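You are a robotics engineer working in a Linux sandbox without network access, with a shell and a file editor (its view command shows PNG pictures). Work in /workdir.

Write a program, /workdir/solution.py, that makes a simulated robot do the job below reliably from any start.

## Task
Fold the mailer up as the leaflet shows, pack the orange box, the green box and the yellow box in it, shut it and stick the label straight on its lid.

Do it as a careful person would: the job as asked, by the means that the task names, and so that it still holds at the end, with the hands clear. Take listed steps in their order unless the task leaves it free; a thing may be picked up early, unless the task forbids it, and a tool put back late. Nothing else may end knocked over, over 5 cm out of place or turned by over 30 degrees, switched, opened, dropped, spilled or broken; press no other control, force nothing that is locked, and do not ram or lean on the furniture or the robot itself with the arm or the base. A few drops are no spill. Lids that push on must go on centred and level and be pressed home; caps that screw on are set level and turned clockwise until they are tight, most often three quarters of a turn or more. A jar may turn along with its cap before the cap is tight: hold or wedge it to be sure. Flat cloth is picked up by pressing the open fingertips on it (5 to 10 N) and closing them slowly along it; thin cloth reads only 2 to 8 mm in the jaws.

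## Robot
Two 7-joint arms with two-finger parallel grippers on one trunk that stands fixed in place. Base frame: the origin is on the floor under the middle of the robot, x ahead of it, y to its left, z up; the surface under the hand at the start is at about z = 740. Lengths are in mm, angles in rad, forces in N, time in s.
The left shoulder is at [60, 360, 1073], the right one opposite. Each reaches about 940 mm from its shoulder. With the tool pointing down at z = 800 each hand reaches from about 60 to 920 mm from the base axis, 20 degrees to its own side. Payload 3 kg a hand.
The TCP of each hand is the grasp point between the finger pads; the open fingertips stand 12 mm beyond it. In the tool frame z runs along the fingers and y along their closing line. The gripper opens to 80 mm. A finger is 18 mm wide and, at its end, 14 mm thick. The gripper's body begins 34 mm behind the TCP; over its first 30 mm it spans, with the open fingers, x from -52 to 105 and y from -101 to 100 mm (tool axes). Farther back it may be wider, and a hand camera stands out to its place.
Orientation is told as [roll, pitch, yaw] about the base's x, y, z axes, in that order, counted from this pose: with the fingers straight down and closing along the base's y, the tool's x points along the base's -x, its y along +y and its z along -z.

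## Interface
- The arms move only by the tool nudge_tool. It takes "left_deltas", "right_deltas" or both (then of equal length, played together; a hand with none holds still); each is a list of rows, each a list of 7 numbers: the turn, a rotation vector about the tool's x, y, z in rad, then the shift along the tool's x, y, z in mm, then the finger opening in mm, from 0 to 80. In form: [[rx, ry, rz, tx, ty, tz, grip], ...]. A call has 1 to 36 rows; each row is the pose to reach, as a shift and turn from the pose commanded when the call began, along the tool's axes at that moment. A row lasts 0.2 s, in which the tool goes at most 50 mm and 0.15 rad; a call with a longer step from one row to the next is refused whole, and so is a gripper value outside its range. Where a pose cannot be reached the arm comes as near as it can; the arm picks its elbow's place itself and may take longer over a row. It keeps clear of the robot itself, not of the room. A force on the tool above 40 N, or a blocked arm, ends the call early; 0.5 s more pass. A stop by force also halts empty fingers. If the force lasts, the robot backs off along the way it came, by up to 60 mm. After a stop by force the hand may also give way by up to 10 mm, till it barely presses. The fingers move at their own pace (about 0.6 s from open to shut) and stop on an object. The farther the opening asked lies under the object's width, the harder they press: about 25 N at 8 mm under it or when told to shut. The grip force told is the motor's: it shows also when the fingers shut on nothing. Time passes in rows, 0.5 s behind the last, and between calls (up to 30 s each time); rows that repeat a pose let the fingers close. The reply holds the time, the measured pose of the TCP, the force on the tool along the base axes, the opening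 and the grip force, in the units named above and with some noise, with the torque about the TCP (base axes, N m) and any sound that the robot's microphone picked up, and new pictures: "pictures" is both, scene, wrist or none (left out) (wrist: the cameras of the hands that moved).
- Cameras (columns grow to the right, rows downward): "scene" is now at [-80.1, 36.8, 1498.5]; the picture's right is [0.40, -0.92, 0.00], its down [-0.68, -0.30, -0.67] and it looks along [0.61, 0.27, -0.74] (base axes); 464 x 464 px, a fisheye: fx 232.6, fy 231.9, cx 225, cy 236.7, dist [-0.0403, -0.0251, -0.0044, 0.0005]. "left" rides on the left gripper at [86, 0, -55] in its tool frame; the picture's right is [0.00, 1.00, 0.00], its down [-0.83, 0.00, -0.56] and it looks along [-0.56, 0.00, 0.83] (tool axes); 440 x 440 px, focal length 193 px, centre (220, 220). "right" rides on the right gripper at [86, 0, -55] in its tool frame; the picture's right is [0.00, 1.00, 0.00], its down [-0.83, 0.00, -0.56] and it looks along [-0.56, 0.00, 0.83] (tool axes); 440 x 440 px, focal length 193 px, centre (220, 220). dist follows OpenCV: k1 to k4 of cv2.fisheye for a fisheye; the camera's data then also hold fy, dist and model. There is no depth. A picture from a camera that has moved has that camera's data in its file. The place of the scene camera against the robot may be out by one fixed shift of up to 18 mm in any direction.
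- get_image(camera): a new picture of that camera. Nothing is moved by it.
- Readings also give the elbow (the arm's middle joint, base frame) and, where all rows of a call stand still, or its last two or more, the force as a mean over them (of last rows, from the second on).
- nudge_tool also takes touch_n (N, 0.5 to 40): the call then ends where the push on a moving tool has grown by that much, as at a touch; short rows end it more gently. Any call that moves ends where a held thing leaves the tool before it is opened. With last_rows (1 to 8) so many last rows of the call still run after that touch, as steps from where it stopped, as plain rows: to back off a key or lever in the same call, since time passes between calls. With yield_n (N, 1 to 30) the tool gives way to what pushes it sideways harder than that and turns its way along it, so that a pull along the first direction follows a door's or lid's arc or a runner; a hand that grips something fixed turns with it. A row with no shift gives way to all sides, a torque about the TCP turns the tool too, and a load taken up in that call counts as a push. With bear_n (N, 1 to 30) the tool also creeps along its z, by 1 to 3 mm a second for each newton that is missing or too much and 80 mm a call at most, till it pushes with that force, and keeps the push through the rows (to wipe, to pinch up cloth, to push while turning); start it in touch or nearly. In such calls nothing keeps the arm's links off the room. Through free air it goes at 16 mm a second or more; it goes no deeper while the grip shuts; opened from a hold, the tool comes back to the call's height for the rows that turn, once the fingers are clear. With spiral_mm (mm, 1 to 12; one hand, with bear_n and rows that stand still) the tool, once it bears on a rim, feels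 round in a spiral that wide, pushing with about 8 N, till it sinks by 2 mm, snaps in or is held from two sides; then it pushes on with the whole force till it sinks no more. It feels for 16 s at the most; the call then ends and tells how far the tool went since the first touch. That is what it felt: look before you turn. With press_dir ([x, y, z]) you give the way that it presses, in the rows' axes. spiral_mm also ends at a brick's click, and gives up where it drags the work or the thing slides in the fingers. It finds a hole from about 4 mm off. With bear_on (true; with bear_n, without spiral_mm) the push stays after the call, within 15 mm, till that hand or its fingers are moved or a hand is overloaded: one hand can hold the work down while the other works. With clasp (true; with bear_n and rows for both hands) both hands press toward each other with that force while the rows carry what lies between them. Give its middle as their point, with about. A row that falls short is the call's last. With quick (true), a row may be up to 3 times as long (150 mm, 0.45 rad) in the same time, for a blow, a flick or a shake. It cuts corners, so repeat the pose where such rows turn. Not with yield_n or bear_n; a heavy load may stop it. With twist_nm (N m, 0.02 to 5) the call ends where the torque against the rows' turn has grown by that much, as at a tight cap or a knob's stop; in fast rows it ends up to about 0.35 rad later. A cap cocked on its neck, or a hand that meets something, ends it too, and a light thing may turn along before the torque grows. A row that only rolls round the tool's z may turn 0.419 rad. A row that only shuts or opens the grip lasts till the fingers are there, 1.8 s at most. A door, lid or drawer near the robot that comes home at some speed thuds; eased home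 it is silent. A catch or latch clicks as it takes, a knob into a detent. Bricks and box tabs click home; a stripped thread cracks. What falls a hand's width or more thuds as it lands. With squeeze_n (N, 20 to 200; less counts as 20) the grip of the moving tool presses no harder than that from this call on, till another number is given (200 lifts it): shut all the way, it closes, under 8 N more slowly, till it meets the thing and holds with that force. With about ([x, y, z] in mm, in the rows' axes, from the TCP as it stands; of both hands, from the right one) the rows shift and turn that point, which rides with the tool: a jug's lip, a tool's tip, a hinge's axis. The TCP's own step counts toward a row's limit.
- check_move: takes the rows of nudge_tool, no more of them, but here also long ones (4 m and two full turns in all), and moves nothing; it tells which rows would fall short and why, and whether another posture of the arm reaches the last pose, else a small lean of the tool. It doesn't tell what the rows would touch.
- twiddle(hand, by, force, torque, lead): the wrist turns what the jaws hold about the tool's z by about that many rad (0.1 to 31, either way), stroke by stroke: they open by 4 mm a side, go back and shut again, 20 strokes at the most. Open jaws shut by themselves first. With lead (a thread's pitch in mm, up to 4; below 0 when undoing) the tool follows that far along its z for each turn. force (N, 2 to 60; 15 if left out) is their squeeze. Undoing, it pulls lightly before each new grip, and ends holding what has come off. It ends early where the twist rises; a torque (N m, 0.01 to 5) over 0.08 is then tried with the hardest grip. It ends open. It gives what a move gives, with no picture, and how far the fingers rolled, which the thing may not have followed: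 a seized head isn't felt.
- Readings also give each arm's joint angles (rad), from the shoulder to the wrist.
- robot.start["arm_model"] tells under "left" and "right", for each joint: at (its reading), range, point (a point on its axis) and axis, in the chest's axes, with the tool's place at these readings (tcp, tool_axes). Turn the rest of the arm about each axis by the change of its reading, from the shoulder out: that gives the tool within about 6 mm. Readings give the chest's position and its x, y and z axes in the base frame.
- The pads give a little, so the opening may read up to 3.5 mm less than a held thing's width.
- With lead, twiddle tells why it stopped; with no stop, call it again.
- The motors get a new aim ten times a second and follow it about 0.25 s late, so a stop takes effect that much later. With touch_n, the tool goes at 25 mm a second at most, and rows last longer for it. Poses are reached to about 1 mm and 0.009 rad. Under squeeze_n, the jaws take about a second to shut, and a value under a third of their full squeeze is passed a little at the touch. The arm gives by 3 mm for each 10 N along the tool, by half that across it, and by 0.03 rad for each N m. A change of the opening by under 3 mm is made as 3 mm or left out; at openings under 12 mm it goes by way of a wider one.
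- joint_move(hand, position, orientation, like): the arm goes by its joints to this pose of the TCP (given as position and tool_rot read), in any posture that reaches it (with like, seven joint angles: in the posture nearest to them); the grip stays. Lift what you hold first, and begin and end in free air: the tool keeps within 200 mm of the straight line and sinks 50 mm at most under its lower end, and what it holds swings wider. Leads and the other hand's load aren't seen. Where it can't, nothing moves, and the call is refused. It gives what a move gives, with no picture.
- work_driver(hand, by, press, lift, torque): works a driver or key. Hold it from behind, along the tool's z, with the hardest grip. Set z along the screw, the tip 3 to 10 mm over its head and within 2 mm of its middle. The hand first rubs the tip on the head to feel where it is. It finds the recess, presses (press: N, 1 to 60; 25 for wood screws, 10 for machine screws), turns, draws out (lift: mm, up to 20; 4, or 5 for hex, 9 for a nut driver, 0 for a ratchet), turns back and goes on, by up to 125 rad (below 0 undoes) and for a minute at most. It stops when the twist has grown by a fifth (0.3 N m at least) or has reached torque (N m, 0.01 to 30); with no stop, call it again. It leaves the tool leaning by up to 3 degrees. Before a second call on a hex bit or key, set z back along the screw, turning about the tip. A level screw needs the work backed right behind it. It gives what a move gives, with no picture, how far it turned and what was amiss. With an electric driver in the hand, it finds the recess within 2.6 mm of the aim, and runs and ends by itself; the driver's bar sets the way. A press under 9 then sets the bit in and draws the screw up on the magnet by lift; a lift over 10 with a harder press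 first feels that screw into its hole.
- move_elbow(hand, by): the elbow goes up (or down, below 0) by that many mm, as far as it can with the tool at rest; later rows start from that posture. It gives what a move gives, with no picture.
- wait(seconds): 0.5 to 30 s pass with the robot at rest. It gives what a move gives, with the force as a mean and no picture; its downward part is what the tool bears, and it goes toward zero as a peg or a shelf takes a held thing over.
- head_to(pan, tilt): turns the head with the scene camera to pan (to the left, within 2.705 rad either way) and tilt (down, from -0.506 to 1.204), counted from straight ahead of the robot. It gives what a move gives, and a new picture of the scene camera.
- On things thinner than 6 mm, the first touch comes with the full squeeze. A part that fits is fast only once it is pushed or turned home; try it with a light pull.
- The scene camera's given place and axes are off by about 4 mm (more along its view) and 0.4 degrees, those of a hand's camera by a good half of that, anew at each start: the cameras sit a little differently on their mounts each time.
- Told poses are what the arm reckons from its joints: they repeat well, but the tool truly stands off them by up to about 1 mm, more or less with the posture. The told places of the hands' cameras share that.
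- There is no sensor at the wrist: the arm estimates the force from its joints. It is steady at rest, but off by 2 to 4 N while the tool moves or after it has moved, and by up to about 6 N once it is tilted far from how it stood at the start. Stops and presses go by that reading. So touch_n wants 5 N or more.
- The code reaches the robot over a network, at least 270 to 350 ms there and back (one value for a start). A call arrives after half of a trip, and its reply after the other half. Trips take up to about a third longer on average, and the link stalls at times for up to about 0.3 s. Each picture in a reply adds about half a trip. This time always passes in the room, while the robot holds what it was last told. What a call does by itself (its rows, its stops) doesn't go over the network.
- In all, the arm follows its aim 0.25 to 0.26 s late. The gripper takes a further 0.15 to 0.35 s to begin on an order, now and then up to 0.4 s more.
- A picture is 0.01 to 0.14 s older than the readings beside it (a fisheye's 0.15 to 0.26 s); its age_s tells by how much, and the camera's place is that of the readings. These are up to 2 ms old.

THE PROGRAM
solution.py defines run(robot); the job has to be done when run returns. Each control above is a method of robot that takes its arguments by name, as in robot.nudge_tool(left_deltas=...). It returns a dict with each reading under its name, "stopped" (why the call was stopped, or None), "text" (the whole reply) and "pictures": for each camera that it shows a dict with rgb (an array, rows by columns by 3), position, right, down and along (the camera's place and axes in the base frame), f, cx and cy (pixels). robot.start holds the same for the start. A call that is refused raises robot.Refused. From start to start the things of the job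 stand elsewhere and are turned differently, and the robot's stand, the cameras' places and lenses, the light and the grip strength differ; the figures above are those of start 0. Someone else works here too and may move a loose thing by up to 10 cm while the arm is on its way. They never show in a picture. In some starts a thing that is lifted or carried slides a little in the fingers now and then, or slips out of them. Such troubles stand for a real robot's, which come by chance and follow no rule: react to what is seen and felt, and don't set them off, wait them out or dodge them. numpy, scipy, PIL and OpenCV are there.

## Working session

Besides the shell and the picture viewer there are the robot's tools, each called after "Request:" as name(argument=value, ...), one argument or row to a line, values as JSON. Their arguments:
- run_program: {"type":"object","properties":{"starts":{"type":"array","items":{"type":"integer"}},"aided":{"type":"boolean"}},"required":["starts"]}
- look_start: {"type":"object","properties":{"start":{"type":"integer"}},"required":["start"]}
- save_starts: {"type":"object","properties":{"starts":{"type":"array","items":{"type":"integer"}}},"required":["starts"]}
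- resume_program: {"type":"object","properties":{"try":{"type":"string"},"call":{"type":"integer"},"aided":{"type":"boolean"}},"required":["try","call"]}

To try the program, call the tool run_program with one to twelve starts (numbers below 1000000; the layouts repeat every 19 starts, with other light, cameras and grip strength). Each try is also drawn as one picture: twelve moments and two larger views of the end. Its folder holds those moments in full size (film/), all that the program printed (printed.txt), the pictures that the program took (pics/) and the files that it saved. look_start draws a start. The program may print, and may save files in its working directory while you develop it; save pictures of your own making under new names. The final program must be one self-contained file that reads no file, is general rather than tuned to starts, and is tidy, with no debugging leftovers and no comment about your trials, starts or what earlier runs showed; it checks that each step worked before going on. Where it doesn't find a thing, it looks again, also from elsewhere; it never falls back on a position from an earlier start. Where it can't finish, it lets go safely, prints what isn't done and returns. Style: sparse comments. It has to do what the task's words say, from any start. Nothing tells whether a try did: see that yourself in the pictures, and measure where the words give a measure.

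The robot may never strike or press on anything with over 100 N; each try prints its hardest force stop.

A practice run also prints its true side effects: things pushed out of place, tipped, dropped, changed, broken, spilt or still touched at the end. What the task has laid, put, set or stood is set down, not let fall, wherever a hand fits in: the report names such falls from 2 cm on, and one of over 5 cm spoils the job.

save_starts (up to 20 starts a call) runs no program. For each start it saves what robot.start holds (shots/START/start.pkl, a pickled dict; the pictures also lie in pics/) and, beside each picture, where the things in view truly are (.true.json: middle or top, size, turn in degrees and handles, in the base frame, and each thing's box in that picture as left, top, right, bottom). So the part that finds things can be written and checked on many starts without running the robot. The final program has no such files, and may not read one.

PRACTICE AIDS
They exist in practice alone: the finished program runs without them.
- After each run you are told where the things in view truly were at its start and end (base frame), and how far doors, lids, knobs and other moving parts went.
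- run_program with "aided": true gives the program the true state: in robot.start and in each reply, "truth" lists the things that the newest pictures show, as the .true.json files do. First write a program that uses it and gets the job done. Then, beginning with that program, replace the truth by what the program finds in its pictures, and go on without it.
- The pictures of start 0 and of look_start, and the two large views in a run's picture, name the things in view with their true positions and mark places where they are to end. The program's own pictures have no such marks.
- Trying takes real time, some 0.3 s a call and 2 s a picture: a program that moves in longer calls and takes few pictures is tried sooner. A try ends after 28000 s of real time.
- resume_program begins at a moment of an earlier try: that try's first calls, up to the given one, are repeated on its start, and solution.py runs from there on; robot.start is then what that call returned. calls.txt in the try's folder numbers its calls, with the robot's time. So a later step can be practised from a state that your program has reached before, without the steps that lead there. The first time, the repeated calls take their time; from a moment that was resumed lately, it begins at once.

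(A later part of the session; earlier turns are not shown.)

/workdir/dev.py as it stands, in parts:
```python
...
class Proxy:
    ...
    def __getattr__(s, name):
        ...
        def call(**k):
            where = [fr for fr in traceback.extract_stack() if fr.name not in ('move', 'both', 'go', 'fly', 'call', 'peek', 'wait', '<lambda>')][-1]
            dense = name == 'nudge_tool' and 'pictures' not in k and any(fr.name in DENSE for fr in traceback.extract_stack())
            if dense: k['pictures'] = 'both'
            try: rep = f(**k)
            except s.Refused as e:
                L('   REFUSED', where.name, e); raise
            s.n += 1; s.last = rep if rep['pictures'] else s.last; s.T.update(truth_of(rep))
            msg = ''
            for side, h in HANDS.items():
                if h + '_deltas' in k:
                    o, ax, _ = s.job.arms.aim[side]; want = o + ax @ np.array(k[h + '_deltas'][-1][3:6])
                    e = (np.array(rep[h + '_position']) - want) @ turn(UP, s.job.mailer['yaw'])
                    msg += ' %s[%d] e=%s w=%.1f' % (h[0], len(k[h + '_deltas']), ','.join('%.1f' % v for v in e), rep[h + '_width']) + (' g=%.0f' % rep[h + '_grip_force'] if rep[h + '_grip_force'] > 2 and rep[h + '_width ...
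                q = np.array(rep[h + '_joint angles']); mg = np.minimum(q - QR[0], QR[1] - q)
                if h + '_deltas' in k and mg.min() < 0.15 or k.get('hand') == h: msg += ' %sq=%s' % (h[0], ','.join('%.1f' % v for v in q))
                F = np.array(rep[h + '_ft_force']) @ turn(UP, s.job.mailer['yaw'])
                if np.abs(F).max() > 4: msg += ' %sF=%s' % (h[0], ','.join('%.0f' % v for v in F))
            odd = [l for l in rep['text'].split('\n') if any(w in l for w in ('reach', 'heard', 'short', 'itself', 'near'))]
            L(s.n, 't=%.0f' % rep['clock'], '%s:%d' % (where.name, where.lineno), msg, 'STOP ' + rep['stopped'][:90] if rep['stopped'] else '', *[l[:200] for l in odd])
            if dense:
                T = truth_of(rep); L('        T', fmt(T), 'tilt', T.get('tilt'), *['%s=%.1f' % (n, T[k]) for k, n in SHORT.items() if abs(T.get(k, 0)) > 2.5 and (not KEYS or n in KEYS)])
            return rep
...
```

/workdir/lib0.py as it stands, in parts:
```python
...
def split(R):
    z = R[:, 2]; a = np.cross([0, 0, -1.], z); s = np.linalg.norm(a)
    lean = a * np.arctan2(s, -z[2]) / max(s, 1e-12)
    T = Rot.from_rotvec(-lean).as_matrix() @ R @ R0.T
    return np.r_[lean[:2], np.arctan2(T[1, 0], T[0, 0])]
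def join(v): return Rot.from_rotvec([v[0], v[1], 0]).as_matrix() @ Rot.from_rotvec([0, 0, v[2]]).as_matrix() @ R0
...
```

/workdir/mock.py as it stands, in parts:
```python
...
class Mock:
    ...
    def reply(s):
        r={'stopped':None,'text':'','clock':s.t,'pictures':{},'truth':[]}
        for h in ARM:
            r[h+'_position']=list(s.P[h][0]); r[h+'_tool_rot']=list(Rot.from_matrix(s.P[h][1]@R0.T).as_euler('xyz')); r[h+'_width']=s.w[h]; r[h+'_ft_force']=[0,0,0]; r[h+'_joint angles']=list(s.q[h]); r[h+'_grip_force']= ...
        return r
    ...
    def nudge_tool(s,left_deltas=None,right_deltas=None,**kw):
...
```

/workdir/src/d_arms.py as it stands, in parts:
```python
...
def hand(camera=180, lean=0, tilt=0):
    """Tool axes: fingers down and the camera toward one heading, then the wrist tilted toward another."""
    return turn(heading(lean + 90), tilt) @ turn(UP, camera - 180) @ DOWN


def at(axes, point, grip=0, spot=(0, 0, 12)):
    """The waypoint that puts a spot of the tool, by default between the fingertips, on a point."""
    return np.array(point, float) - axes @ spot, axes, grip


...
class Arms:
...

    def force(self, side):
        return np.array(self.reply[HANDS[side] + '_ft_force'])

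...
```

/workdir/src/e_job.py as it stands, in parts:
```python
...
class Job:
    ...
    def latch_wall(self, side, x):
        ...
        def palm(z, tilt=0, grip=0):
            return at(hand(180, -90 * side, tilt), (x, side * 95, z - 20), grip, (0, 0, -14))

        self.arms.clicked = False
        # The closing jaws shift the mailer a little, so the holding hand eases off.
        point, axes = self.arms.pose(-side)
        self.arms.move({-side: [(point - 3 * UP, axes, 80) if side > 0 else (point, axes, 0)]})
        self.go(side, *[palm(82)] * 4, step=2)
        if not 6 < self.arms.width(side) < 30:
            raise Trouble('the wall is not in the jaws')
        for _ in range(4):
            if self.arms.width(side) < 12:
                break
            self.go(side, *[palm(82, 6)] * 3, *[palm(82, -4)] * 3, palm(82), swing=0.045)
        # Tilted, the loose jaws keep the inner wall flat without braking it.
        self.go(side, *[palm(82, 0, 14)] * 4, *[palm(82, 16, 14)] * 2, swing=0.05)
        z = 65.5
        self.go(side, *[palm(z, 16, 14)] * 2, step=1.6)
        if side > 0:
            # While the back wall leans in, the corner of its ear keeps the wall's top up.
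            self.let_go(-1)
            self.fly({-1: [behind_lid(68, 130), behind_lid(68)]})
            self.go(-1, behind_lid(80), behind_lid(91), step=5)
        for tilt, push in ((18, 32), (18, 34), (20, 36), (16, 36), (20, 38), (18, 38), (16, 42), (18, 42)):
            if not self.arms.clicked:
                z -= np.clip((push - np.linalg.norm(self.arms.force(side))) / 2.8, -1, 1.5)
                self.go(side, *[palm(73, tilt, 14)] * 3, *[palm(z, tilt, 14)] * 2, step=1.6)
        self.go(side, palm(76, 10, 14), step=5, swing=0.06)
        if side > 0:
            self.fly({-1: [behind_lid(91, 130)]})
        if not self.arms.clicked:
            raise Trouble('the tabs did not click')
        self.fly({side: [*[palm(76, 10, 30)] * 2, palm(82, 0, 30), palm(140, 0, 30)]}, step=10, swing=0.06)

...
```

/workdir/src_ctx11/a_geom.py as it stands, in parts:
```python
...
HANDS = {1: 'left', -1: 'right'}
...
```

View /workdir/runs/114_start68/film.png

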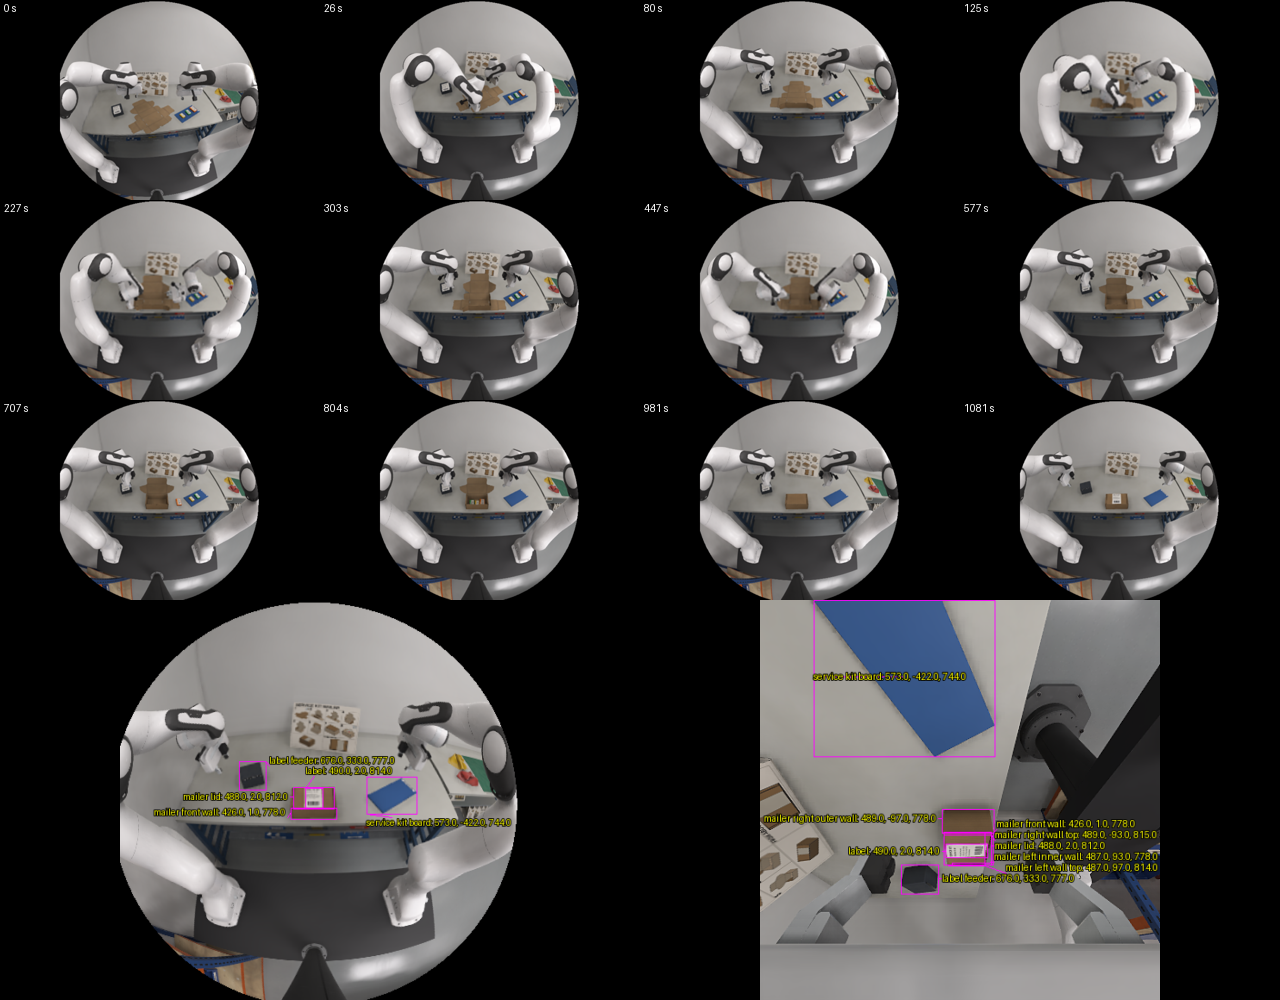

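```bash
cd /workdir && for s in 67 71; do awk '/^== 10/{p=1} /^== 11/{p=0} p' runs/114_start$s/log.txt | cut -c1-220 | sed 's/the force on the tool passed its limit at/F/' | sed -n '14,75p'; echo; done
```

```text
163 t=572 crease_wall:1105  lF=-2,6,17 r[15] e=-0.2,0.8,0.1 w=75.8 
164 t=577 crease_wall:1106  lF=-1,5,17 r[23] e=0.5,-0.9,0.5 w=2.6 g=36 rF=0,-4,-1 
165 t=581 crease_wall:1110  lF=-1,4,18 r[14] e=-0.2,-1.5,0.3 w=2.6 g=36 rF=1,-5,1 
166 t=586 crease_wall:1111  lF=-1,5,16 r[22] e=-0.2,-0.7,-0.7 w=13.7 
167 t=588 roll_wall:1128  lF=0,5,19 r[4] e=0.4,-0.0,1.3 w=0.0 
168 t=596 roll_wall:1129  lF=1,3,16 r[36] e=-0.4,-0.4,-0.3 w=52.5 
169 t=598 roll_wall:1129  lF=0,3,16 r[7] e=-0.3,-0.3,-0.1 w=42.5 
170 t=601 roll_wall:1130  lF=-0,3,16 r[10] e=0.3,0.0,0.3 w=42.5 
171 t=603 roll_wall:1131  r[4] e=-0.3,-0.3,-0.1 w=20.7 STOP stopped in row 4 (right hand): the held thing left the tool; the commanded pose is now the
172 t=605 roll_wall:1131  l[4] e=1.8,0.7,5.2 w=0.0 lF=-0,0,11 
173 t=606 roll_wall:1131  lF=-0,0,10 r[1] e=0.0,-0.3,0.1 w=20.0 
174 t=607 latch_wall:1141  l[1] e=0.0,0.5,0.6 w=0.0 
175 t=609 latch_wall:1142  r[6] e=0.6,-0.3,-0.5 w=10.0 g=30 rF=1,-5,-0 
176 t=614 latch_wall:1150  r[11] e=0.7,0.3,1.1 w=12.9 g=31 
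177 t=617 latch_wall:1152  r[12] e=1.9,1.2,15.7 w=12.6 g=29 STOP stopped in row 12 (right hand): F 40 N (the readin
178 t=618 latch_wall:1152  l[1] e=0.1,0.2,0.1 w=0.0 
179 t=621 latch_wall:1152  r[12] e=1.5,1.6,14.4 w=12.9 g=31 STOP stopped in row 12 (right hand): F 41 N (the readin
180 t=624 let_go:763  l[5] e=0.5,-0.3,0.8 w=0.0 
181 t=626 press:742  l[5] e=-0.2,-0.3,-0.2 w=0.0 
182 t=629 press:743  l[7] e=-0.3,0.1,2.6 w=0.0 
183 t=630 press:745  l[2] e=-0.2,-0.4,5.0 w=0.0 lF=-4,2,11 
184 t=632 fold_wall:1081  lF=-3,2,10 r[4] e=-0.1,-0.2,0.1 w=79.9 
   WITHDRAW stopped in row 12 (right hand): the force on the tool passed attempt:1392 <lambda>:1441 fold_wall:1075 latch_wall:1152 go:720 both:717 move:567
185 t=636 withdraw:782  lF=-2,3,10 r[13] e=-1.1,-0.0,-0.1 w=79.9 
186 t=639 withdraw:782  l[13] e=-1.2,0.4,-4.7 w=0.0 
187 t=644 overview:798  l[16] e=-0.6,-0.0,-4.3 w=79.9 r[16] e=0.8,-0.1,0.0 w=79.9 
   SEEN (491.6,106.2,1.2) true (491.0,108.0,1.0) tilt 0 ov=0.93 F=91/? B=90/? lFE=84/? lBE=83/? lO=90/90 lT=65/81 lI=104/98 rFE=74/? rBE=79/? rO=52/51 rT=60/34 rI=41/75 cpu 1.4
   ROOM right wall now 7 best (485.3,125.0,0.0) 22
188 t=648 drag:901  l[9] e=-1.4,-0.6,0.7 w=36.6 r[9] e=-0.8,0.5,0.9 w=79.9 
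189 t=652 drag:902  l[10] e=0.7,0.5,-0.2 w=2.6 g=36 
190 t=654 drag:903  l[4] e=0.7,1.1,-0.2 w=2.6 g=35 
191 t=655 drag:906  l[3] e=0.7,1.0,-0.3 w=13.3 
192 t=659 drag:907  l[10] e=0.6,1.1,-0.1 w=29.6 
193 t=661 drag:908  l[8] e=0.4,0.1,-0.5 w=29.6 
194 t=664 overview:798  l[7] e=0.2,0.5,-0.6 w=79.9 r[7] e=1.0,0.4,-0.1 w=79.9 
   SEEN (491.5,126.0,-0.1) true (491.0,127.0,0.0) tilt 0 ov=0.93 F=91/? B=90/? lFE=84/? lBE=83/? lO=91/90 lT=64/81 lI=104/98 rFE=74/? rBE=79/? rO=52/51 rT=59/34 rI=41/74 cpu 0.5
   ROOM right wall now 21 best (485.3,125.0,0.0) 22
195 t=669 press:742  l[17] e=0.8,-0.8,0.4 w=0.0 
196 t=672 press:743  l[8] e=0.4,0.8,5.5 w=0.0 lF=-1,0,13 
197 t=673 press:745  l[2] e=0.4,0.7,8.1 w=0.0 lF=-4,1,24 
198 t=677 roll_wall:1128  lF=-2,2,20 r[15] e=0.4,-1.1,1.1 w=0.0 
199 t=685 roll_wall:1129  lF=-2,4,18 r[36] e=0.2,0.8,-1.5 w=51.8 
200 t=687 roll_wall:1129  lF=-2,4,19 r[7] e=-0.4,0.4,-1.5 w=41.8 
201 t=690 roll_wall:1130  lF=-2,5,16 r[10] e=0.1,0.5,-0.7 w=41.8 
202 t=693 roll_wall:1131  r[4] e=-0.1,1.9,-0.9 w=20.7 STOP stopped in row 4 (right hand): the held thing left the tool; the commanded pose is now the
203 t=694 roll_wall:1131  l[4] e=1.5,2.4,5.1 w=0.0 lF=-0,6,16 
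204 t=697 roll_wall:1131  lF=-0,5,16 r[2] e=-0.2,0.0,-0.4 w=20.4 
205 t=698 latch_wall:1141  l[1] e=0.6,-0.5,0.6 w=0.0 lF=-1,1,5 
206 t=700 latch_wall:1142  lF=2,2,4 r[6] e=0.4,-0.4,-0.5 w=8.5 g=36 
207 t=704 latch_wall:1150  r[11] e=0.5,-1.1,0.3 w=15.2 g=5 
208 t=707 latch_wall:1152  r[12] e=1.8,1.0,10.8 w=15.9 g=12 rF=-6,-10,26 
209 t=711 latch_wall:1161  r[14] e=1.7,1.4,10.7 w=15.2 g=10 rF=-4,-10,27  heard: click, click
210 t=712 latch_wall:1162  r[3] e=1.3,-0.2,0.5 w=13.3 g=2 rF=1,-4,3 STOP stopped in row 3 (right hand): the held thing left the tool; the commanded pose is now the
211 t=714 latch_wall:1162  l[1] e=-0.4,0.1,-0.8 w=0.0 
212 t=715 latch_wall:1162  r[1] e=0.3,-0.6,0.9 w=12.9 
213 t=718 latch_wall:1167  r[11] e=0.2,-0.1,0.5 w=30.0 
214 t=721 let_go:763  l[5] e=0.6,-0.9,0.2 w=0.0 
215 t=725 overview:798  l[17] e=-0.0,0.5,-0.2 w=79.9 r[17] e=0.4,-1.1,-0.7 w=79.9 
   SEEN (492.4,122.7,-0.9) true (492.0,123.0,-1.0) tilt 0 ov=0.94 F=92/? B=90/? lFE=86/? lBE=83/? lO=91/90 lT=64/80 lI=104/99 rFE=86/? rBE=85/? rO=92/90 rT=78/79 rI=109/100 cpu 0.9

157 t=562 crease_wall:1105  lF=-3,5,18 r[15] e=0.6,0.4,-0.3 w=76.2 
158 t=567 crease_wall:1106  lF=-1,3,15 r[22] e=-1.1,1.2,-0.3 w=2.6 g=36 
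159 t=571 crease_wall:1110  lF=-1,2,14 r[14] e=-1.0,-2.5,0.9 w=2.6 g=36 
160 t=576 crease_wall:1111  lF=-2,-1,13 r[22] e=-0.6,-3.9,-1.8 w=13.5 
161 t=578 roll_wall:1128  lF=-3,-0,14 r[4] e=-0.2,-0.3,-0.2 w=0.0 
162 t=586 roll_wall:1129  lF=-1,-0,12 r[36] e=0.5,1.0,0.9 w=52.5 
163 t=588 roll_wall:1129  lF=-2,0,11 r[7] e=0.9,0.5,0.3 w=42.4 
164 t=592 roll_wall:1130  lF=-2,1,11 r[10] e=0.9,0.1,0.3 w=41.9 
165 t=595 roll_wall:1131  r[4] e=0.7,0.7,0.4 w=20.3 STOP stopped in row 4 (right hand): the held thing left the tool; the commanded pose is now the
166 t=596 roll_wall:1131  l[4] e=1.9,1.1,5.0 w=0.0 lF=-0,3,15 
167 t=597 roll_wall:1131  lF=-0,2,15 r[1] e=0.7,0.4,0.1 w=20.3 
168 t=598 latch_wall:1141  l[1] e=-0.1,0.0,0.8 w=0.0 
169 t=600 latch_wall:1142  lF=-2,0,4 r[6] e=0.6,-1.0,-0.6 w=9.6 g=27 
170 t=605 latch_wall:1150  r[11] e=0.6,0.1,0.5 w=12.7 g=30 
171 t=608 latch_wall:1152  r[12] e=2.2,1.1,15.2 w=12.5 g=28 STOP stopped in row 12 (right hand): F 43 N (the readin
172 t=609 latch_wall:1152  l[1] e=-0.1,-0.0,-0.3 w=0.0 
173 t=612 latch_wall:1152  r[12] e=1.1,-0.5,14.5 w=13.0 g=30 STOP stopped in row 12 (right hand): F 41 N (the readin
174 t=614 let_go:763  l[5] e=-0.8,-0.6,0.3 w=0.0 
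175 t=616 press:742  l[5] e=0.7,0.1,0.2 w=0.0 rF=-1,1,4 
176 t=618 press:743  l[8] e=0.3,0.4,0.8 w=0.0 
177 t=620 press:745  l[2] e=0.3,0.2,3.1 w=0.0 lF=-3,1,9 
178 t=622 fold_wall:1081  lF=-3,0,8 r[4] e=-1.0,0.1,-0.7 w=80.1 
   WITHDRAW stopped in row 12 (right hand): the force on the tool passed attempt:1392 <lambda>:1441 fold_wall:1075 latch_wall:1152 go:720 both:717 move:567
179 t=626 withdraw:782  lF=-2,0,8 r[13] e=0.3,-0.1,0.6 w=80.1 
180 t=629 withdraw:782  l[13] e=-0.6,0.2,-3.4 w=0.0 
181 t=633 overview:798  l[16] e=-0.1,0.1,-3.6 w=80.1 r[16] e=0.8,0.4,-0.2 w=80.1 
   SEEN (495.7,-133.2,0.3) true (495.0,-132.0,0.0) tilt 0 ov=0.94 F=90/? B=90/90 lFE=84/? lBE=84/? lO=92/90 lT=81/78 lI=107/? rFE=81/? rBE=89/88 rO=52/51 rT=50/34 rI=51/76 cpu 1.4
   ROOM right wall now 18 best (486.2,-125.0,0.0) 22
182 t=640 press:742  l[17] e=0.3,-0.8,0.7 w=0.0 
183 t=642 press:743  l[8] e=0.8,-0.5,5.4 w=0.0 lF=-5,0,13 
184 t=644 press:745  l[2] e=0.9,-0.4,8.2 w=0.0 lF=-4,-0,19 
185 t=648 roll_wall:1128  lF=-5,1,20 r[15] e=-0.9,-1.0,-0.2 w=0.0 
186 t=656 roll_wall:1129  lF=-3,-0,16 r[36] e=-0.3,1.0,-0.4 w=52.0 
187 t=658 roll_wall:1129  lF=-3,1,17 r[7] e=0.4,1.3,-0.1 w=42.1 
188 t=661 roll_wall:1130  lF=-3,1,15 r[10] e=-0.2,0.5,-0.9 w=42.1 
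189 t=663 roll_wall:1131  lF=-3,3,15 r[4] e=0.2,1.5,-0.5 w=20.0 
190 t=664 latch_wall:1141  l[1] e=0.4,0.6,0.4 w=0.0 
191 t=666 latch_wall:1142  r[6] e=0.3,0.3,-0.8 w=8.6 g=36 
192 t=670 latch_wall:1150  r[11] e=0.4,0.9,-0.5 w=15.1 g=5 
193 t=673 latch_wall:1152  r[12] e=1.0,1.2,10.7 w=15.6 g=10 rF=-5,-5,35 
194 t=676 latch_wall:1161  r[13] e=1.3,1.5,8.3 w=15.3 g=9 rF=-5,-4,29  heard: click, click
195 t=679 latch_wall:1162  r[3] e=0.9,0.4,0.3 w=14.0 STOP stopped in row 3 (right hand): the held thing left the tool; the commanded pose is now the
196 t=680 latch_wall:1162  l[1] e=0.0,0.8,0.0 w=0.0 
197 t=681 latch_wall:1162  r[1] e=-0.4,0.3,0.3 w=13.8 
198 t=684 latch_wall:1167  r[11] e=-0.2,-0.3,0.0 w=29.9 
199 t=686 let_go:763  l[5] e=0.2,0.3,-0.1 w=0.0 
200 t=690 overview:798  l[17] e=0.8,0.0,0.3 w=80.1 r[17] e=0.8,-0.5,-0.8 w=80.1 
201 t=693 overview:801  r[4] e=-0.5,0.5,1.1 w=80.1 
202 t=696 unwind:581  rq=-0.2,-0.1,-0.2,2.3,0.2,1.0,-2.1 
   SEEN (496.4,-136.9,-0.0) true (496.0,-136.0,0.0) tilt 0 ov=0.94 F=90/? B=90/? lFE=85/? lBE=84/? lO=93/90 lT=81/77 lI=107/102 rFE=86/? rBE=85/? rO=92/90 rT=67/80 rI=103/99 cpu 0.8
```

```bash
cd /workdir && python3 - <<'E'
import glob,re
for d in sorted(glob.glob('runs/109*')+glob.glob('runs/114*')):
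    L=open(d+'/log.txt').read().split('\n')
    out=[];step=None
    for i,l in enumerate(L):
        if l.startswith('== '): step=l.split()[1]
        if 'latch_wall' in l and re.search(r' [lr]\[11\] ',l) and 'g=' in l or ('latch_wall' in l and re.search(r' [lr]\[11\] ',l) and 'w=1' in l):
            h='l' if step=='8' else 'r'
            def wg(l):
                m=re.search(h+r'\[\d+\] e=(\S+) w=(\S+)( g=(\d+))?',l)
                return '%s/%s'%(m.group(2),m.group(4)) if m else '-'
            out.append(f'{h}: {wg(L[i-2])} {wg(L[i-1])} > {wg(l)} > {wg(L[i+1])}')
    print(d[5:], ' | '.join(out))
E
```

```text
109_start39 l: - 10.5/23 > 15.2/5 > 15.6/6 | r: - 11.5/14 > 16.0/7 > 17.0/10
109_start40 l: - 9.2/21 > 15.1/4 > 15.6/6 | r: 13.1/14 8.8/21 > 16.0/6 > 16.8/8
109_start41 l: 15.9/14 9.1/17 > 15.4/3 > 15.2/3 | r: 12.5/17 8.8/24 > 15.7/5 > 16.9/7
109_start42 l: - 8.6/42 > 14.8/5 > 15.0/6 | r: - 9.1/42 > 14.6/3 > 15.0/5
109_start49 l: - 9.2/24 > 16.0/5 > 15.0/2 | r: - 10.8/15 > 16.2/8 > 17.0/9
109_start57 l: - 9.5/22 > 15.4/6 > 13.4/22 | r: 14.0/15 8.7/23 > 15.1/6 > 15.7/6
109_start58 l: - 10.5/16 > 14.6/4 > 13.3/23
109_start59 l: - 8.9/28 > 15.4/6 > 15.4/6 | r: - 8.9/30 > 15.2/9 > 15.6/8
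109_start60 l: - 8.6/38 > 14.6/5 > 15.1/6 | r: - 9.2/29 > 15.6/7 > 16.1/11
109_start61 l: - 10.2/26 > 13.1/25 > 13.1/24 | l: 22.7/23 9.3/24 > 15.7/5 > 15.4/6 | r: - 11.2/24 > 15.7/8 > 16.6/11
109_start62 l: - 8.7/24 > 15.2/4 > 15.6/6 | r: - 9.1/20 > 16.0/7 > 15.6/9
109_start63 l: - 9.4/18 > 14.8/5 > 13.3/27 | l: - 9.8/26 > 15.6/7 > 14.8/6 | l: 14.0/24 8.6/26 > 14.8/4 > 15.6/8 | r: - 9.8/18 > 15.6/8 > 16.8/6
114_start64 l: - 9.0/27 > 15.2/4 > 15.5/5 | r: - 11.2/16 > 16.5/7 > 16.8/8
114_start65 l: - 8.7/30 > 14.8/5 > 15.1/6 | r: - 9.6/33 > 15.9/7 > 16.2/12
114_start66 l: 19.2/23 9.1/24 > 15.4/3 > 14.7/None | r: 16.1/17 9.4/24 > 15.0/2 > 15.4/3
114_start67 l: - 9.2/29 > 15.2/5 > 15.5/6 | r: - 10.0/30 > 12.9/31 > 12.6/29 | r: - 8.5/36 > 15.2/5 > 15.9/12
114_start68 l: - 9.0/22 > 15.1/4 > 15.8/6 | r: - 10.1/19 > 15.8/7 > 16.2/10
114_start69 l: - 8.8/25 > 15.1/4 > 15.0/3 | r: - 10.6/16 > 15.3/3 > 16.1/9
114_start70 l: - 10.2/20 > 15.7/3 > 13.4/25 | r: - 10.9/16 > 13.1/24 > 13.4/24
114_start71 l: - 8.6/36 > 14.8/4 > 15.3/6 | r: - 9.6/27 > 12.7/30 > 12.5/28 | r: - 8.6/36 > 15.1/5 > 15.6/10
114_start72 l: - 8.7/31 > 14.8/4 > 15.1/6 | r: - 8.5/42 > 15.3/7 > 15.7/13
114_start73 l: - 9.3/14 > 15.7/4 > 15.9/5 | r: 13.6/16 8.7/22 > 15.7/6 > 16.8/8
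114_start74 l: - 8.5/39 > 14.5/4 > 14.7/4 | r: - 8.7/33 > 15.4/7 > 16.1/10
114_start75 l: - 8.6/40 > 14.8/4 > 15.1/7 | r: - 9.1/40 > 14.8/4 > 15.1/4
```

```bash
cd /workdir && cat snap.py; echo ------; cat x_latch.py; echo -----; grep latch_wall runs/114_start70/log.txt | cut -c1-150; grep -c . runs/114_start70/calls.txt; sed -n 168,174p runs/114_start70/calls.txt | cut -c1-200
```

```text
def run(robot):
    r = robot.start; print({k: r[k] for k in r if k.split('_')[-1] in ('position', 'width', 'force', 'rot') and 'chest' not in k})
    T = {}
    for c in ('scene', 'left', 'right'): T.update(truth_of(robot.get_image(camera=c)))
    print(fmt(T), 'tilt', T.get('tilt'), *['%s=%.1f' % (n, T[k]) for k, n in SHORT.items() if abs(T.get(k, 0)) > 2.5])
------

def run(robot):
    global PX, DENSE
    st = pickle.loads(zlib.decompress(base64.b64decode(STATE)))
    PX = px = Proxy(robot, N0); px.start = dict(robot.start, pictures={})
    job = px.job = Job(px); job.__dict__.update(st['job']); job.mailer.update(POSE)
    DENSE = ('trial',)
    side, x = SIDE, -5 if SIDE > 0 else -25
    def palm(z, tilt=0, grip=0, pitch=0, pivot=-14, dy=0):
        return at(turn((0, 1, 0), pitch) @ hand(180, -90 * side, tilt), (x, side * (95 + dy), z - 34 - pivot), grip, (0, 0, pivot))
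    trial(job, side, palm)
-----
130 t=462 latch_wall:1141  lF=-0,-4,-0 r[1] e=-0.0,0.1,3.2 w=80.0 rF=-0,2,10 
131 t=464 latch_wall:1142  l[6] e=0.9,0.1,-0.1 w=10.2 g=20 rF=1,4,9 
132 t=467 latch_wall:1150  l[11] e=1.2,-2.0,0.6 w=15.7 g=3 lF=0,-8,-2 rF=2,7,9 
133 t=470 latch_wall:1152  l[12] e=2.0,-2.3,11.1 w=13.4 g=25 lF=-6,-3,27 rF=3,6,8 
135 t=478 latch_wall:1156  lF=-4,-2,27 r[22] e=0.4,-1.0,-0.5 w=0.0 
136 t=481 latch_wall:1157  lF=-3,-2,26 r[9] e=0.3,-0.8,0.1 w=0.0 
137 t=484 latch_wall:1161  l[14] e=2.6,-2.0,12.3 w=13.8 g=25 lF=-4,-1,30 
138 t=488 latch_wall:1161  l[16] e=2.5,-1.2,13.7 w=13.8 g=26 lF=-6,3,36 
139 t=493 latch_wall:1161  l[17] e=2.5,-1.0,11.1 w=16.0 g=6 lF=-4,1,28  heard: click, click
140 t=494 latch_wall:1162  l[3] e=0.3,0.4,-0.3 w=15.7 g=6 
141 t=496 latch_wall:1164  r[3] e=0.0,0.9,0.3 w=0.0 
142 t=499 latch_wall:1167  l[11] e=0.5,0.1,-0.1 w=30.1 
181 t=636 latch_wall:1141  l[1] e=0.0,0.7,0.6 w=0.0 
182 t=638 latch_wall:1142  lF=0,4,0 r[6] e=1.0,-0.5,-0.3 w=10.9 g=16 
183 t=642 latch_wall:1150  r[11] e=0.2,-0.2,-0.2 w=13.1 g=24 
184 t=646 latch_wall:1152  r[12] e=1.3,0.7,12.0 w=13.4 g=24 rF=-6,-10,33 
185 t=649 latch_wall:1161  r[13] e=1.4,1.3,10.4 w=14.1 g=26 rF=-6,-9,28 
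186 t=652 latch_wall:1161  r[13] e=1.5,1.4,11.7 w=14.1 g=26 rF=-7,-8,33 
187 t=656 latch_wall:1161  r[14] e=1.7,2.2,9.2 w=16.3 g=7 rF=-3,-4,27  heard: click, click
188 t=658 latch_wall:1162  r[3] e=0.2,0.7,0.5 w=13.8 STOP stopped in row 3 (right hand): the held thing left the tool; the commanded pose is now the
189 t=659 latch_wall:1162  l[1] e=-0.1,0.2,0.4 w=0.0 
190 t=660 latch_wall:1162  r[1] e=0.5,0.7,0.5 w=13.8 
191 t=664 latch_wall:1167  r[11] e=-0.1,0.1,-0.5 w=29.8 
301
168 588.3 s nudge_tool
169 592.7 s nudge_tool
170 597.6 s nudge_tool
171 600.2 s nudge_tool
172 604.1 s nudge_tool
173 609.4 s nudge_tool
174 613.0 s nudge_tool
```

```bash
cd /workdir && cat > x_grip.py <<'E'

def run(robot):
    def go(*grips):
        r = robot.nudge_tool(right_deltas=[[0,0,0,0,0,0,g] for g in grips])
        print(grips, r['right_width'], r['right_grip_force'], r['stopped'])
    print(robot.start['right_width'], robot.start['right_grip_force'])
    go(14,14); go(14,14,14,14)
    go(15.5,15.5,15.5); go(14,14,14)
    go(18,18,18); go(14,14,14); go(14,14,14)
    go(18,18,18); go(15,15,15); go(15,15,15)
    go(18,18,18); go(13,13,13); go(13,13,13)
    go(18,18,18); go(14,14,14); go(14,14,14)
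    go(20,20,20); go(16,16,16); go(14,14,14)
E
python3 build.py x=x_grip.py
```

```text
(no output)
```

Request:
resume_program(
  try="114_start70",
  call=183,
  aided=true,
)

```text
start 70: the program ran to its end; ended at 676 s after 19 calls; force stops 0; side effects: sk box right side is still touched; sk box right inner is still touched; picture: runs/115_start70/film.png
truly, at the start (base frame, mm): mailer middle [548.0, 58.0, 741.0], turned -111.0 degrees; orange box middle [532.0, -319.0, 756.0], turned -99.0 degrees; mailer inside top [551.0, 57.0, 743.0], turned -111.0 degrees; green box middle [614.0, -337.0, 756.0], turned -106.0 degrees; yellow box middle [696.0, -354.0, 756.0], turned -100.0 degrees; label middle [664.0, 386.0, 815.0], turned -103.0 degrees; service kit board middle [615.0, -337.0, 744.0], turned -102.0 degrees; mailer left outer wall middle [597.0, 184.0, 741.0], turned to 0.0 degrees (shut 90.0, open 0.0); mailer left wall top middle [611.0, 221.0, 741.0], turned to 0.0 degrees (shut 90.0, open 0.0); mailer left inner wall middle [625.0, 258.0, 741.0], turned to 0.0 degrees (shut 90.0, open 0.0); mailer left front ear middle [502.0, 208.0, 741.0], turned to -0.0 degrees (shut 90.0, open 0.0); mailer left back ear middle [682.0, 138.0, 741.0], turned to 0.0 degrees (shut 90.0, open 0.0); mailer front wall middle [457.0, 94.0, 741.0], turned to 0.0 degrees (shut 90.0, open 0.0); mailer back wall middle [639.0, 23.0, 741.0], turned to -0.0 degrees (shut 90.0, open 0.0); label feeder middle [689.0, 380.0, 777.0], turned -103.0 degrees; mailer left lid wing middle [770.0, 95.0, 741.0], turned to 0.0 degrees (shut 90.0, open 0.0)
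truly, at the end (base frame, mm): mailer middle [487.0, 52.0, 742.0], turned -90.0 degrees; orange box middle [532.0, -319.0, 756.0], turned -99.0 degrees; mailer inside top [491.0, 52.0, 743.0], turned -90.0 degrees; green box middle [614.0, -337.0, 756.0], turned -106.0 degrees; yellow box middle [696.0, -354.0, 756.0], turned -100.0 degrees; label middle [664.0, 386.0, 815.0], turned -103.0 degrees; mailer right front ear middle [454.0, -43.0, 777.0], turned to 90.0 degrees (shut 90.0, open 0.0); mailer left wall top middle [487.0, 147.0, 815.0], turned to 78.3 degrees (shut 90.0, open 0.0); mailer right inner wall middle [487.0, -39.0, 783.0], turned to 121.8 degrees (shut 90.0, open 0.0); mailer right outer wall middle [488.0, -46.0, 779.0], turned to 90.4 degrees (shut 90.0, open 0.0); mailer right wall top middle [488.0, -43.0, 817.0], turned to 56.0 degrees (shut 90.0, open 0.0); mailer left outer wall middle [487.0, 150.0, 778.0], turned to 89.7 degrees (shut 90.0, open 0.0); mailer left inner wall middle [487.0, 143.0, 780.0], turned to 101.0 degrees (shut 90.0, open 0.0); mailer left front ear middle [453.0, 147.0, 776.0], turned to 89.6 degrees (shut 90.0, open 0.0); mailer right back ear middle [522.0, -43.0, 777.0], turned to 90.0 degrees (shut 90.0, open 0.0); mailer left back ear middle [521.0, 147.0, 777.0], turned to 89.6 degrees (shut 90.0, open 0.0)
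truly, parts that move: mailer left outer wall turns from 90 (shut) to 0 (open) degrees: 0 at the start, -0.7 to 90.4 on the way, 89.7 at the end; mailer left wall top turns from 90 (shut) to 0 (open) degrees: 0 at the start, -1.1 to 80.7 on the way, 78.3 at the end; mailer left inner wall turns from 90 (shut) to 0 (open) degrees: 0 at the start, 0 to 132.8 on the way, 101 at the end; mailer left front ear turns from 90 (shut) to 0 (open) degrees: -0 at the start, -46.9 to 150.5 on the way, 89.6 at the end; mailer left back ear turns from 90 (shut) to 0 (open) degrees: 0 at the start, -17.7 to 145 on the way, 89.6 at the end; mailer front wall turns from 90 (shut) to 0 (open) degrees: 0 at the start, 0 to 151.8 on the way, 90.4 at the end; mailer back wall turns from 90 (shut) to 0 (open) degrees: -0 at the start, -0 to 143.9 on the way, 89.2 at the end; mailer left lid wing turns from 90 (shut) to 0 (open) degrees: 0 at the start, 0 to 5.7 on the way, 0.4 at the end
13.1 23.5
(14, 14) 13.1 23.4 None
(14, 14, 14, 14) 13.1 24.1 None
(15.5, 15.5, 15.5) 16.6 2.6 None
(14, 14, 14) 15.0 4.7 None
(18, 18, 18) 18.2 0.6 None
(14, 14, 14) 15.4 5.3 None
(14, 14, 14) 15.4 4.8 None
(18, 18, 18) 15.0 17.8 None
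(15, 15, 15) 15.7 2.5 None
(15, 15, 15) 16.0 3.3 None
(18, 18, 18) 19.2 2.3 None
(13, 13, 13) 15.0 8.6 None
(13, 13, 13) 14.4 7.0 None
(18, 18, 18) 16.6 3.3 None
(14, 14, 14) 15.4 6.8 None
(14, 14, 14) 15.0 6.2 None
(20, 20, 20) 20.5 0.5 None
(16, 16, 16) 16.6 2.6 stopped in row 3 (right hand): the held thing left the tool; the commanded pose is now the measured one
(14, 14, 14) 15.4 6.5 None
```

```bash
cd /workdir && cp -r src src_ctx15 && python3 - <<'E'
p='src/e_job.py'; s=open(p).read()
s=s.replace("""            return at(hand(180, -90 * side, tilt), (x, side * 95, z - 20), grip, (0, 0, -14))

""","""            return at(hand(180, -90 * side, tilt), (x, side * 95, z - 20), grip, (0, 0, -14))

        def pump(top, z, tilt):
            # Jaws that clamp the wall come loose at a wider opening.
            grip = 16.5 if self.arms.squeeze(side) > 15 else 14
            self.go(side, *[palm(top, tilt, grip)] * 3, *[palm(z, tilt, 14)] * 2, step=1.6)

""")
s=s.replace("""        self.go(side, *[palm(z, 16, 14)] * 2, step=1.6)
""","""        pump(82, z, 16)
""")
s=s.replace("""                self.go(side, *[palm(73, tilt, 14)] * 3, *[palm(z, tilt, 14)] * 2, step=1.6)
""","""                pump(73, z, tilt)
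""")
open(p,'w').write(s)
p='src/d_arms.py'; s=open(p).read()
s=s.replace("""    def force(self, side):""","""    def squeeze(self, side):
        return self.reply[HANDS[side] + '_grip_force']

    def force(self, side):""")
open(p,'w').write(s)
E
python3 build.py from=114_start71:10 stop=11; sed -i "s/'peek', 'wait', '<lambda>')/'peek', 'wait', '<lambda>')/" dev.py
```

```text
resume 114_start71 call 145 fold and lock the right wall
```

Request:
resume_program(
  try="114_start71",
  call=145,
  aided=true,
)

```text
start 71: the program ran to its end; ended at 626 s after 33 calls; force stops 0; side effects: none; picture: runs/116_start71/film.png
truly, at the start (base frame, mm): mailer middle [508.0, -35.0, 741.0], turned -110.0 degrees; orange box middle [547.0, -487.0, 756.0], turned -61.0 degrees; mailer inside top [511.0, -37.0, 743.0], turned -110.0 degrees; green box middle [623.0, -450.0, 756.0], turned -68.0 degrees; yellow box middle [698.0, -413.0, 756.0], turned -62.0 degrees; label middle [601.0, 272.0, 815.0], turned -74.0 degrees; label feeder middle [626.0, 279.0, 777.0], turned -74.0 degrees; mailer left back ear middle [641.0, 46.0, 741.0], turned to 0.0 degrees (shut 90.0, open 0.0); mailer left inner wall middle [582.0, 165.0, 741.0], turned to 0.0 degrees (shut 90.0, open 0.0); mailer left wall top middle [568.0, 129.0, 741.0], turned to 0.0 degrees (shut 90.0, open 0.0); mailer left outer wall middle [555.0, 91.0, 741.0], turned to 0.0 degrees (shut 90.0, open 0.0); mailer left lid wing middle [730.0, 4.0, 741.0], turned to 0.0 degrees (shut 90.0, open 0.0); service kit board middle [623.0, -450.0, 744.0], turned -64.0 degrees; mailer back wall middle [600.0, -69.0, 741.0], turned to -0.0 degrees (shut 90.0, open 0.0); mailer left front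 ear middle [460.0, 113.0, 741.0], turned to -0.0 degrees (shut 90.0, open 0.0); mailer lid middle [690.0, -103.0, 741.0], turned to -0.0 degrees (shut 90.0, open 0.0)
truly, at the end (base frame, mm): mailer middle [495.0, -131.0, 741.0], turned -90.0 degrees; orange box middle [547.0, -487.0, 756.0], turned -61.0 degrees; mailer inside top [499.0, -131.0, 743.0], turned -90.0 degrees; green box middle [623.0, -450.0, 756.0], turned -68.0 degrees; yellow box middle [698.0, -413.0, 756.0], turned -62.0 degrees; label middle [601.0, 272.0, 815.0], turned -74.0 degrees; mailer right lid wing middle [557.0, -245.0, 875.0], turned to -2.5 degrees (shut 90.0, open 0.0); mailer left lid wing middle [555.0, -16.0, 875.0], turned to 0.9 degrees (shut 90.0, open 0.0); mailer tuck flap middle [556.0, -131.0, 967.0], turned to -0.8 degrees (shut 90.0, open 0.0); mailer right wall top middle [495.0, -226.0, 815.0], turned to 78.1 degrees (shut 90.0, open 0.0); mailer left wall top middle [495.0, -35.0, 815.0], turned to 77.4 degrees (shut 90.0, open 0.0); mailer lid middle [556.0, -131.0, 874.0], turned to 0.1 degrees (shut 90.0, open 0.0); mailer right outer wall middle [495.0, -229.0, 778.0], turned to 89.7 degrees (shut 90.0, open 0.0); mailer right inner wall middle [495.0, -222.0, 780.0], turned to 101.2 degrees (shut 90.0, open 0.0); mailer left outer wall middle [495.0, -32.0, 778.0], turned to 89.7 degrees (shut 90.0, open 0.0); mailer left inner wall middle [495.0, -39.0, 780.0], turned to 101.9 degrees (shut 90.0, open 0.0)
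truly, parts that move: mailer left back ear turns from 90 (shut) to 0 (open) degrees: 0 at the start, -19.8 to 148.8 on the way, 89.8 at the end; mailer left inner wall turns from 90 (shut) to 0 (open) degrees: 0 at the start, 0 to 134.4 on the way, 101.9 at the end; mailer left wall top turns from 90 (shut) to 0 (open) degrees: 0 at the start, -1.1 to 80.8 on the way, 77.4 at the end; mailer left outer wall turns from 90 (shut) to 0 (open) degrees: 0 at the start, -0.7 to 90.4 on the way, 89.7 at the end; mailer left lid wing turns from 90 (shut) to 0 (open) degrees: 0 at the start, 0 to 6.2 on the way, 0.9 at the end; mailer back wall turns from 90 (shut) to 0 (open) degrees: -0 at the start, -0 to 144.7 on the way, 90.1 at the end; mailer left front ear turns from 90 (shut) to 0 (open) degrees: -0 at the start, -47 to 143.8 on the way, 89.6 at the end; mailer lid turns from 90 (shut) to 0 (open) degrees: -0 at the start, -0.4 to 10.2 on the way, 0.1 at the end
stopped before pack the orange box
```

```bash
cd /workdir && tail -22 runs/116*/log.txt | cut -c1-200
```

```text
158 t=567 crease_wall:1109  lF=-3,3,15 r[23] e=0.1,0.4,-0.1 w=2.6 g=36 
159 t=571 crease_wall:1113  lF=-1,1,13 r[14] e=0.1,-3.0,0.1 w=2.6 g=36 
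160 t=576 crease_wall:1114  lF=-1,-0,11 r[22] e=0.0,-4.2,-3.3 w=13.5 
161 t=578 roll_wall:1131  lF=-3,-1,11 r[4] e=0.8,0.4,0.7 w=0.0 
162 t=586 roll_wall:1132  lF=-3,-0,10 r[36] e=-0.1,0.6,0.1 w=51.7 
163 t=588 roll_wall:1132  lF=-2,-0,9 r[7] e=-0.1,0.9,-0.0 w=41.6 
164 t=591 roll_wall:1133  lF=-3,1,10 r[10] e=0.7,-1.2,0.2 w=42.4 g=2 rF=2,-5,4 
165 t=593 roll_wall:1134  lF=-2,3,8 r[4] e=0.5,0.7,0.0 w=20.5 g=10 
166 t=594 latch_wall:1149  l[1] e=-0.1,-0.1,0.8 w=0.0 STOP stopped in row 1 (right hand): the held thing left the tool; the commanded pose is now the
167 t=596 latch_wall:1149  r[1] e=0.5,-1.2,0.2 w=15.1 g=17 rF=1,-4,2 
168 t=597 latch_wall:1149  l[1] e=0.1,-0.5,1.3 w=0.0 lF=-3,-0,4 
169 t=599 latch_wall:1150  r[6] e=0.4,-0.9,-0.5 w=8.8 g=26 
170 t=603 latch_wall:1158  r[11] e=0.4,0.5,-0.4 w=15.1 g=8 
171 t=607 pump:1144  r[15] e=1.6,0.9,10.7 w=15.6 g=11 rF=-5,-4,28 
172 t=611 pump:1144  r[14] e=1.7,1.2,10.3 w=15.1 g=11 rF=-5,-3,28  heard: click, click
173 t=613 latch_wall:1170  r[3] e=0.7,0.5,0.8 w=14.3 STOP stopped in row 3 (right hand): the held thing left the tool; the commanded pose is now the
174 t=614 latch_wall:1170  l[1] e=-0.1,-0.1,0.3 w=0.0 
175 t=615 latch_wall:1170  r[1] e=0.5,-0.5,0.7 w=14.3 
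176 t=619 latch_wall:1175  r[11] e=-0.2,-0.7,0.1 w=30.4 
177 t=621 let_go:766  l[5] e=-0.0,0.4,-1.0 w=0.0 
178 t=625 overview:801  l[17] e=0.5,-0.3,0.8 w=80.1 r[17] e=1.5,0.0,-0.3 w=80.1 
   SEEN (495.8,-130.7,0.2) true (495.0,-131.0,0.0) tilt 0 ov=0.94 F=91/? B=90/? lFE=85/? lBE=85/? lO=94/90 lT=81/77 lI=106/102 rFE=85/? rBE=83/? rO=91/90 rT=67/78 rI=103/101 cpu 1.1
```

```bash
cd /workdir && python3 build.py final && cp solution.py final_117.py && wc solution.py
```

```text
 1470  9674 74626 solution.py
```

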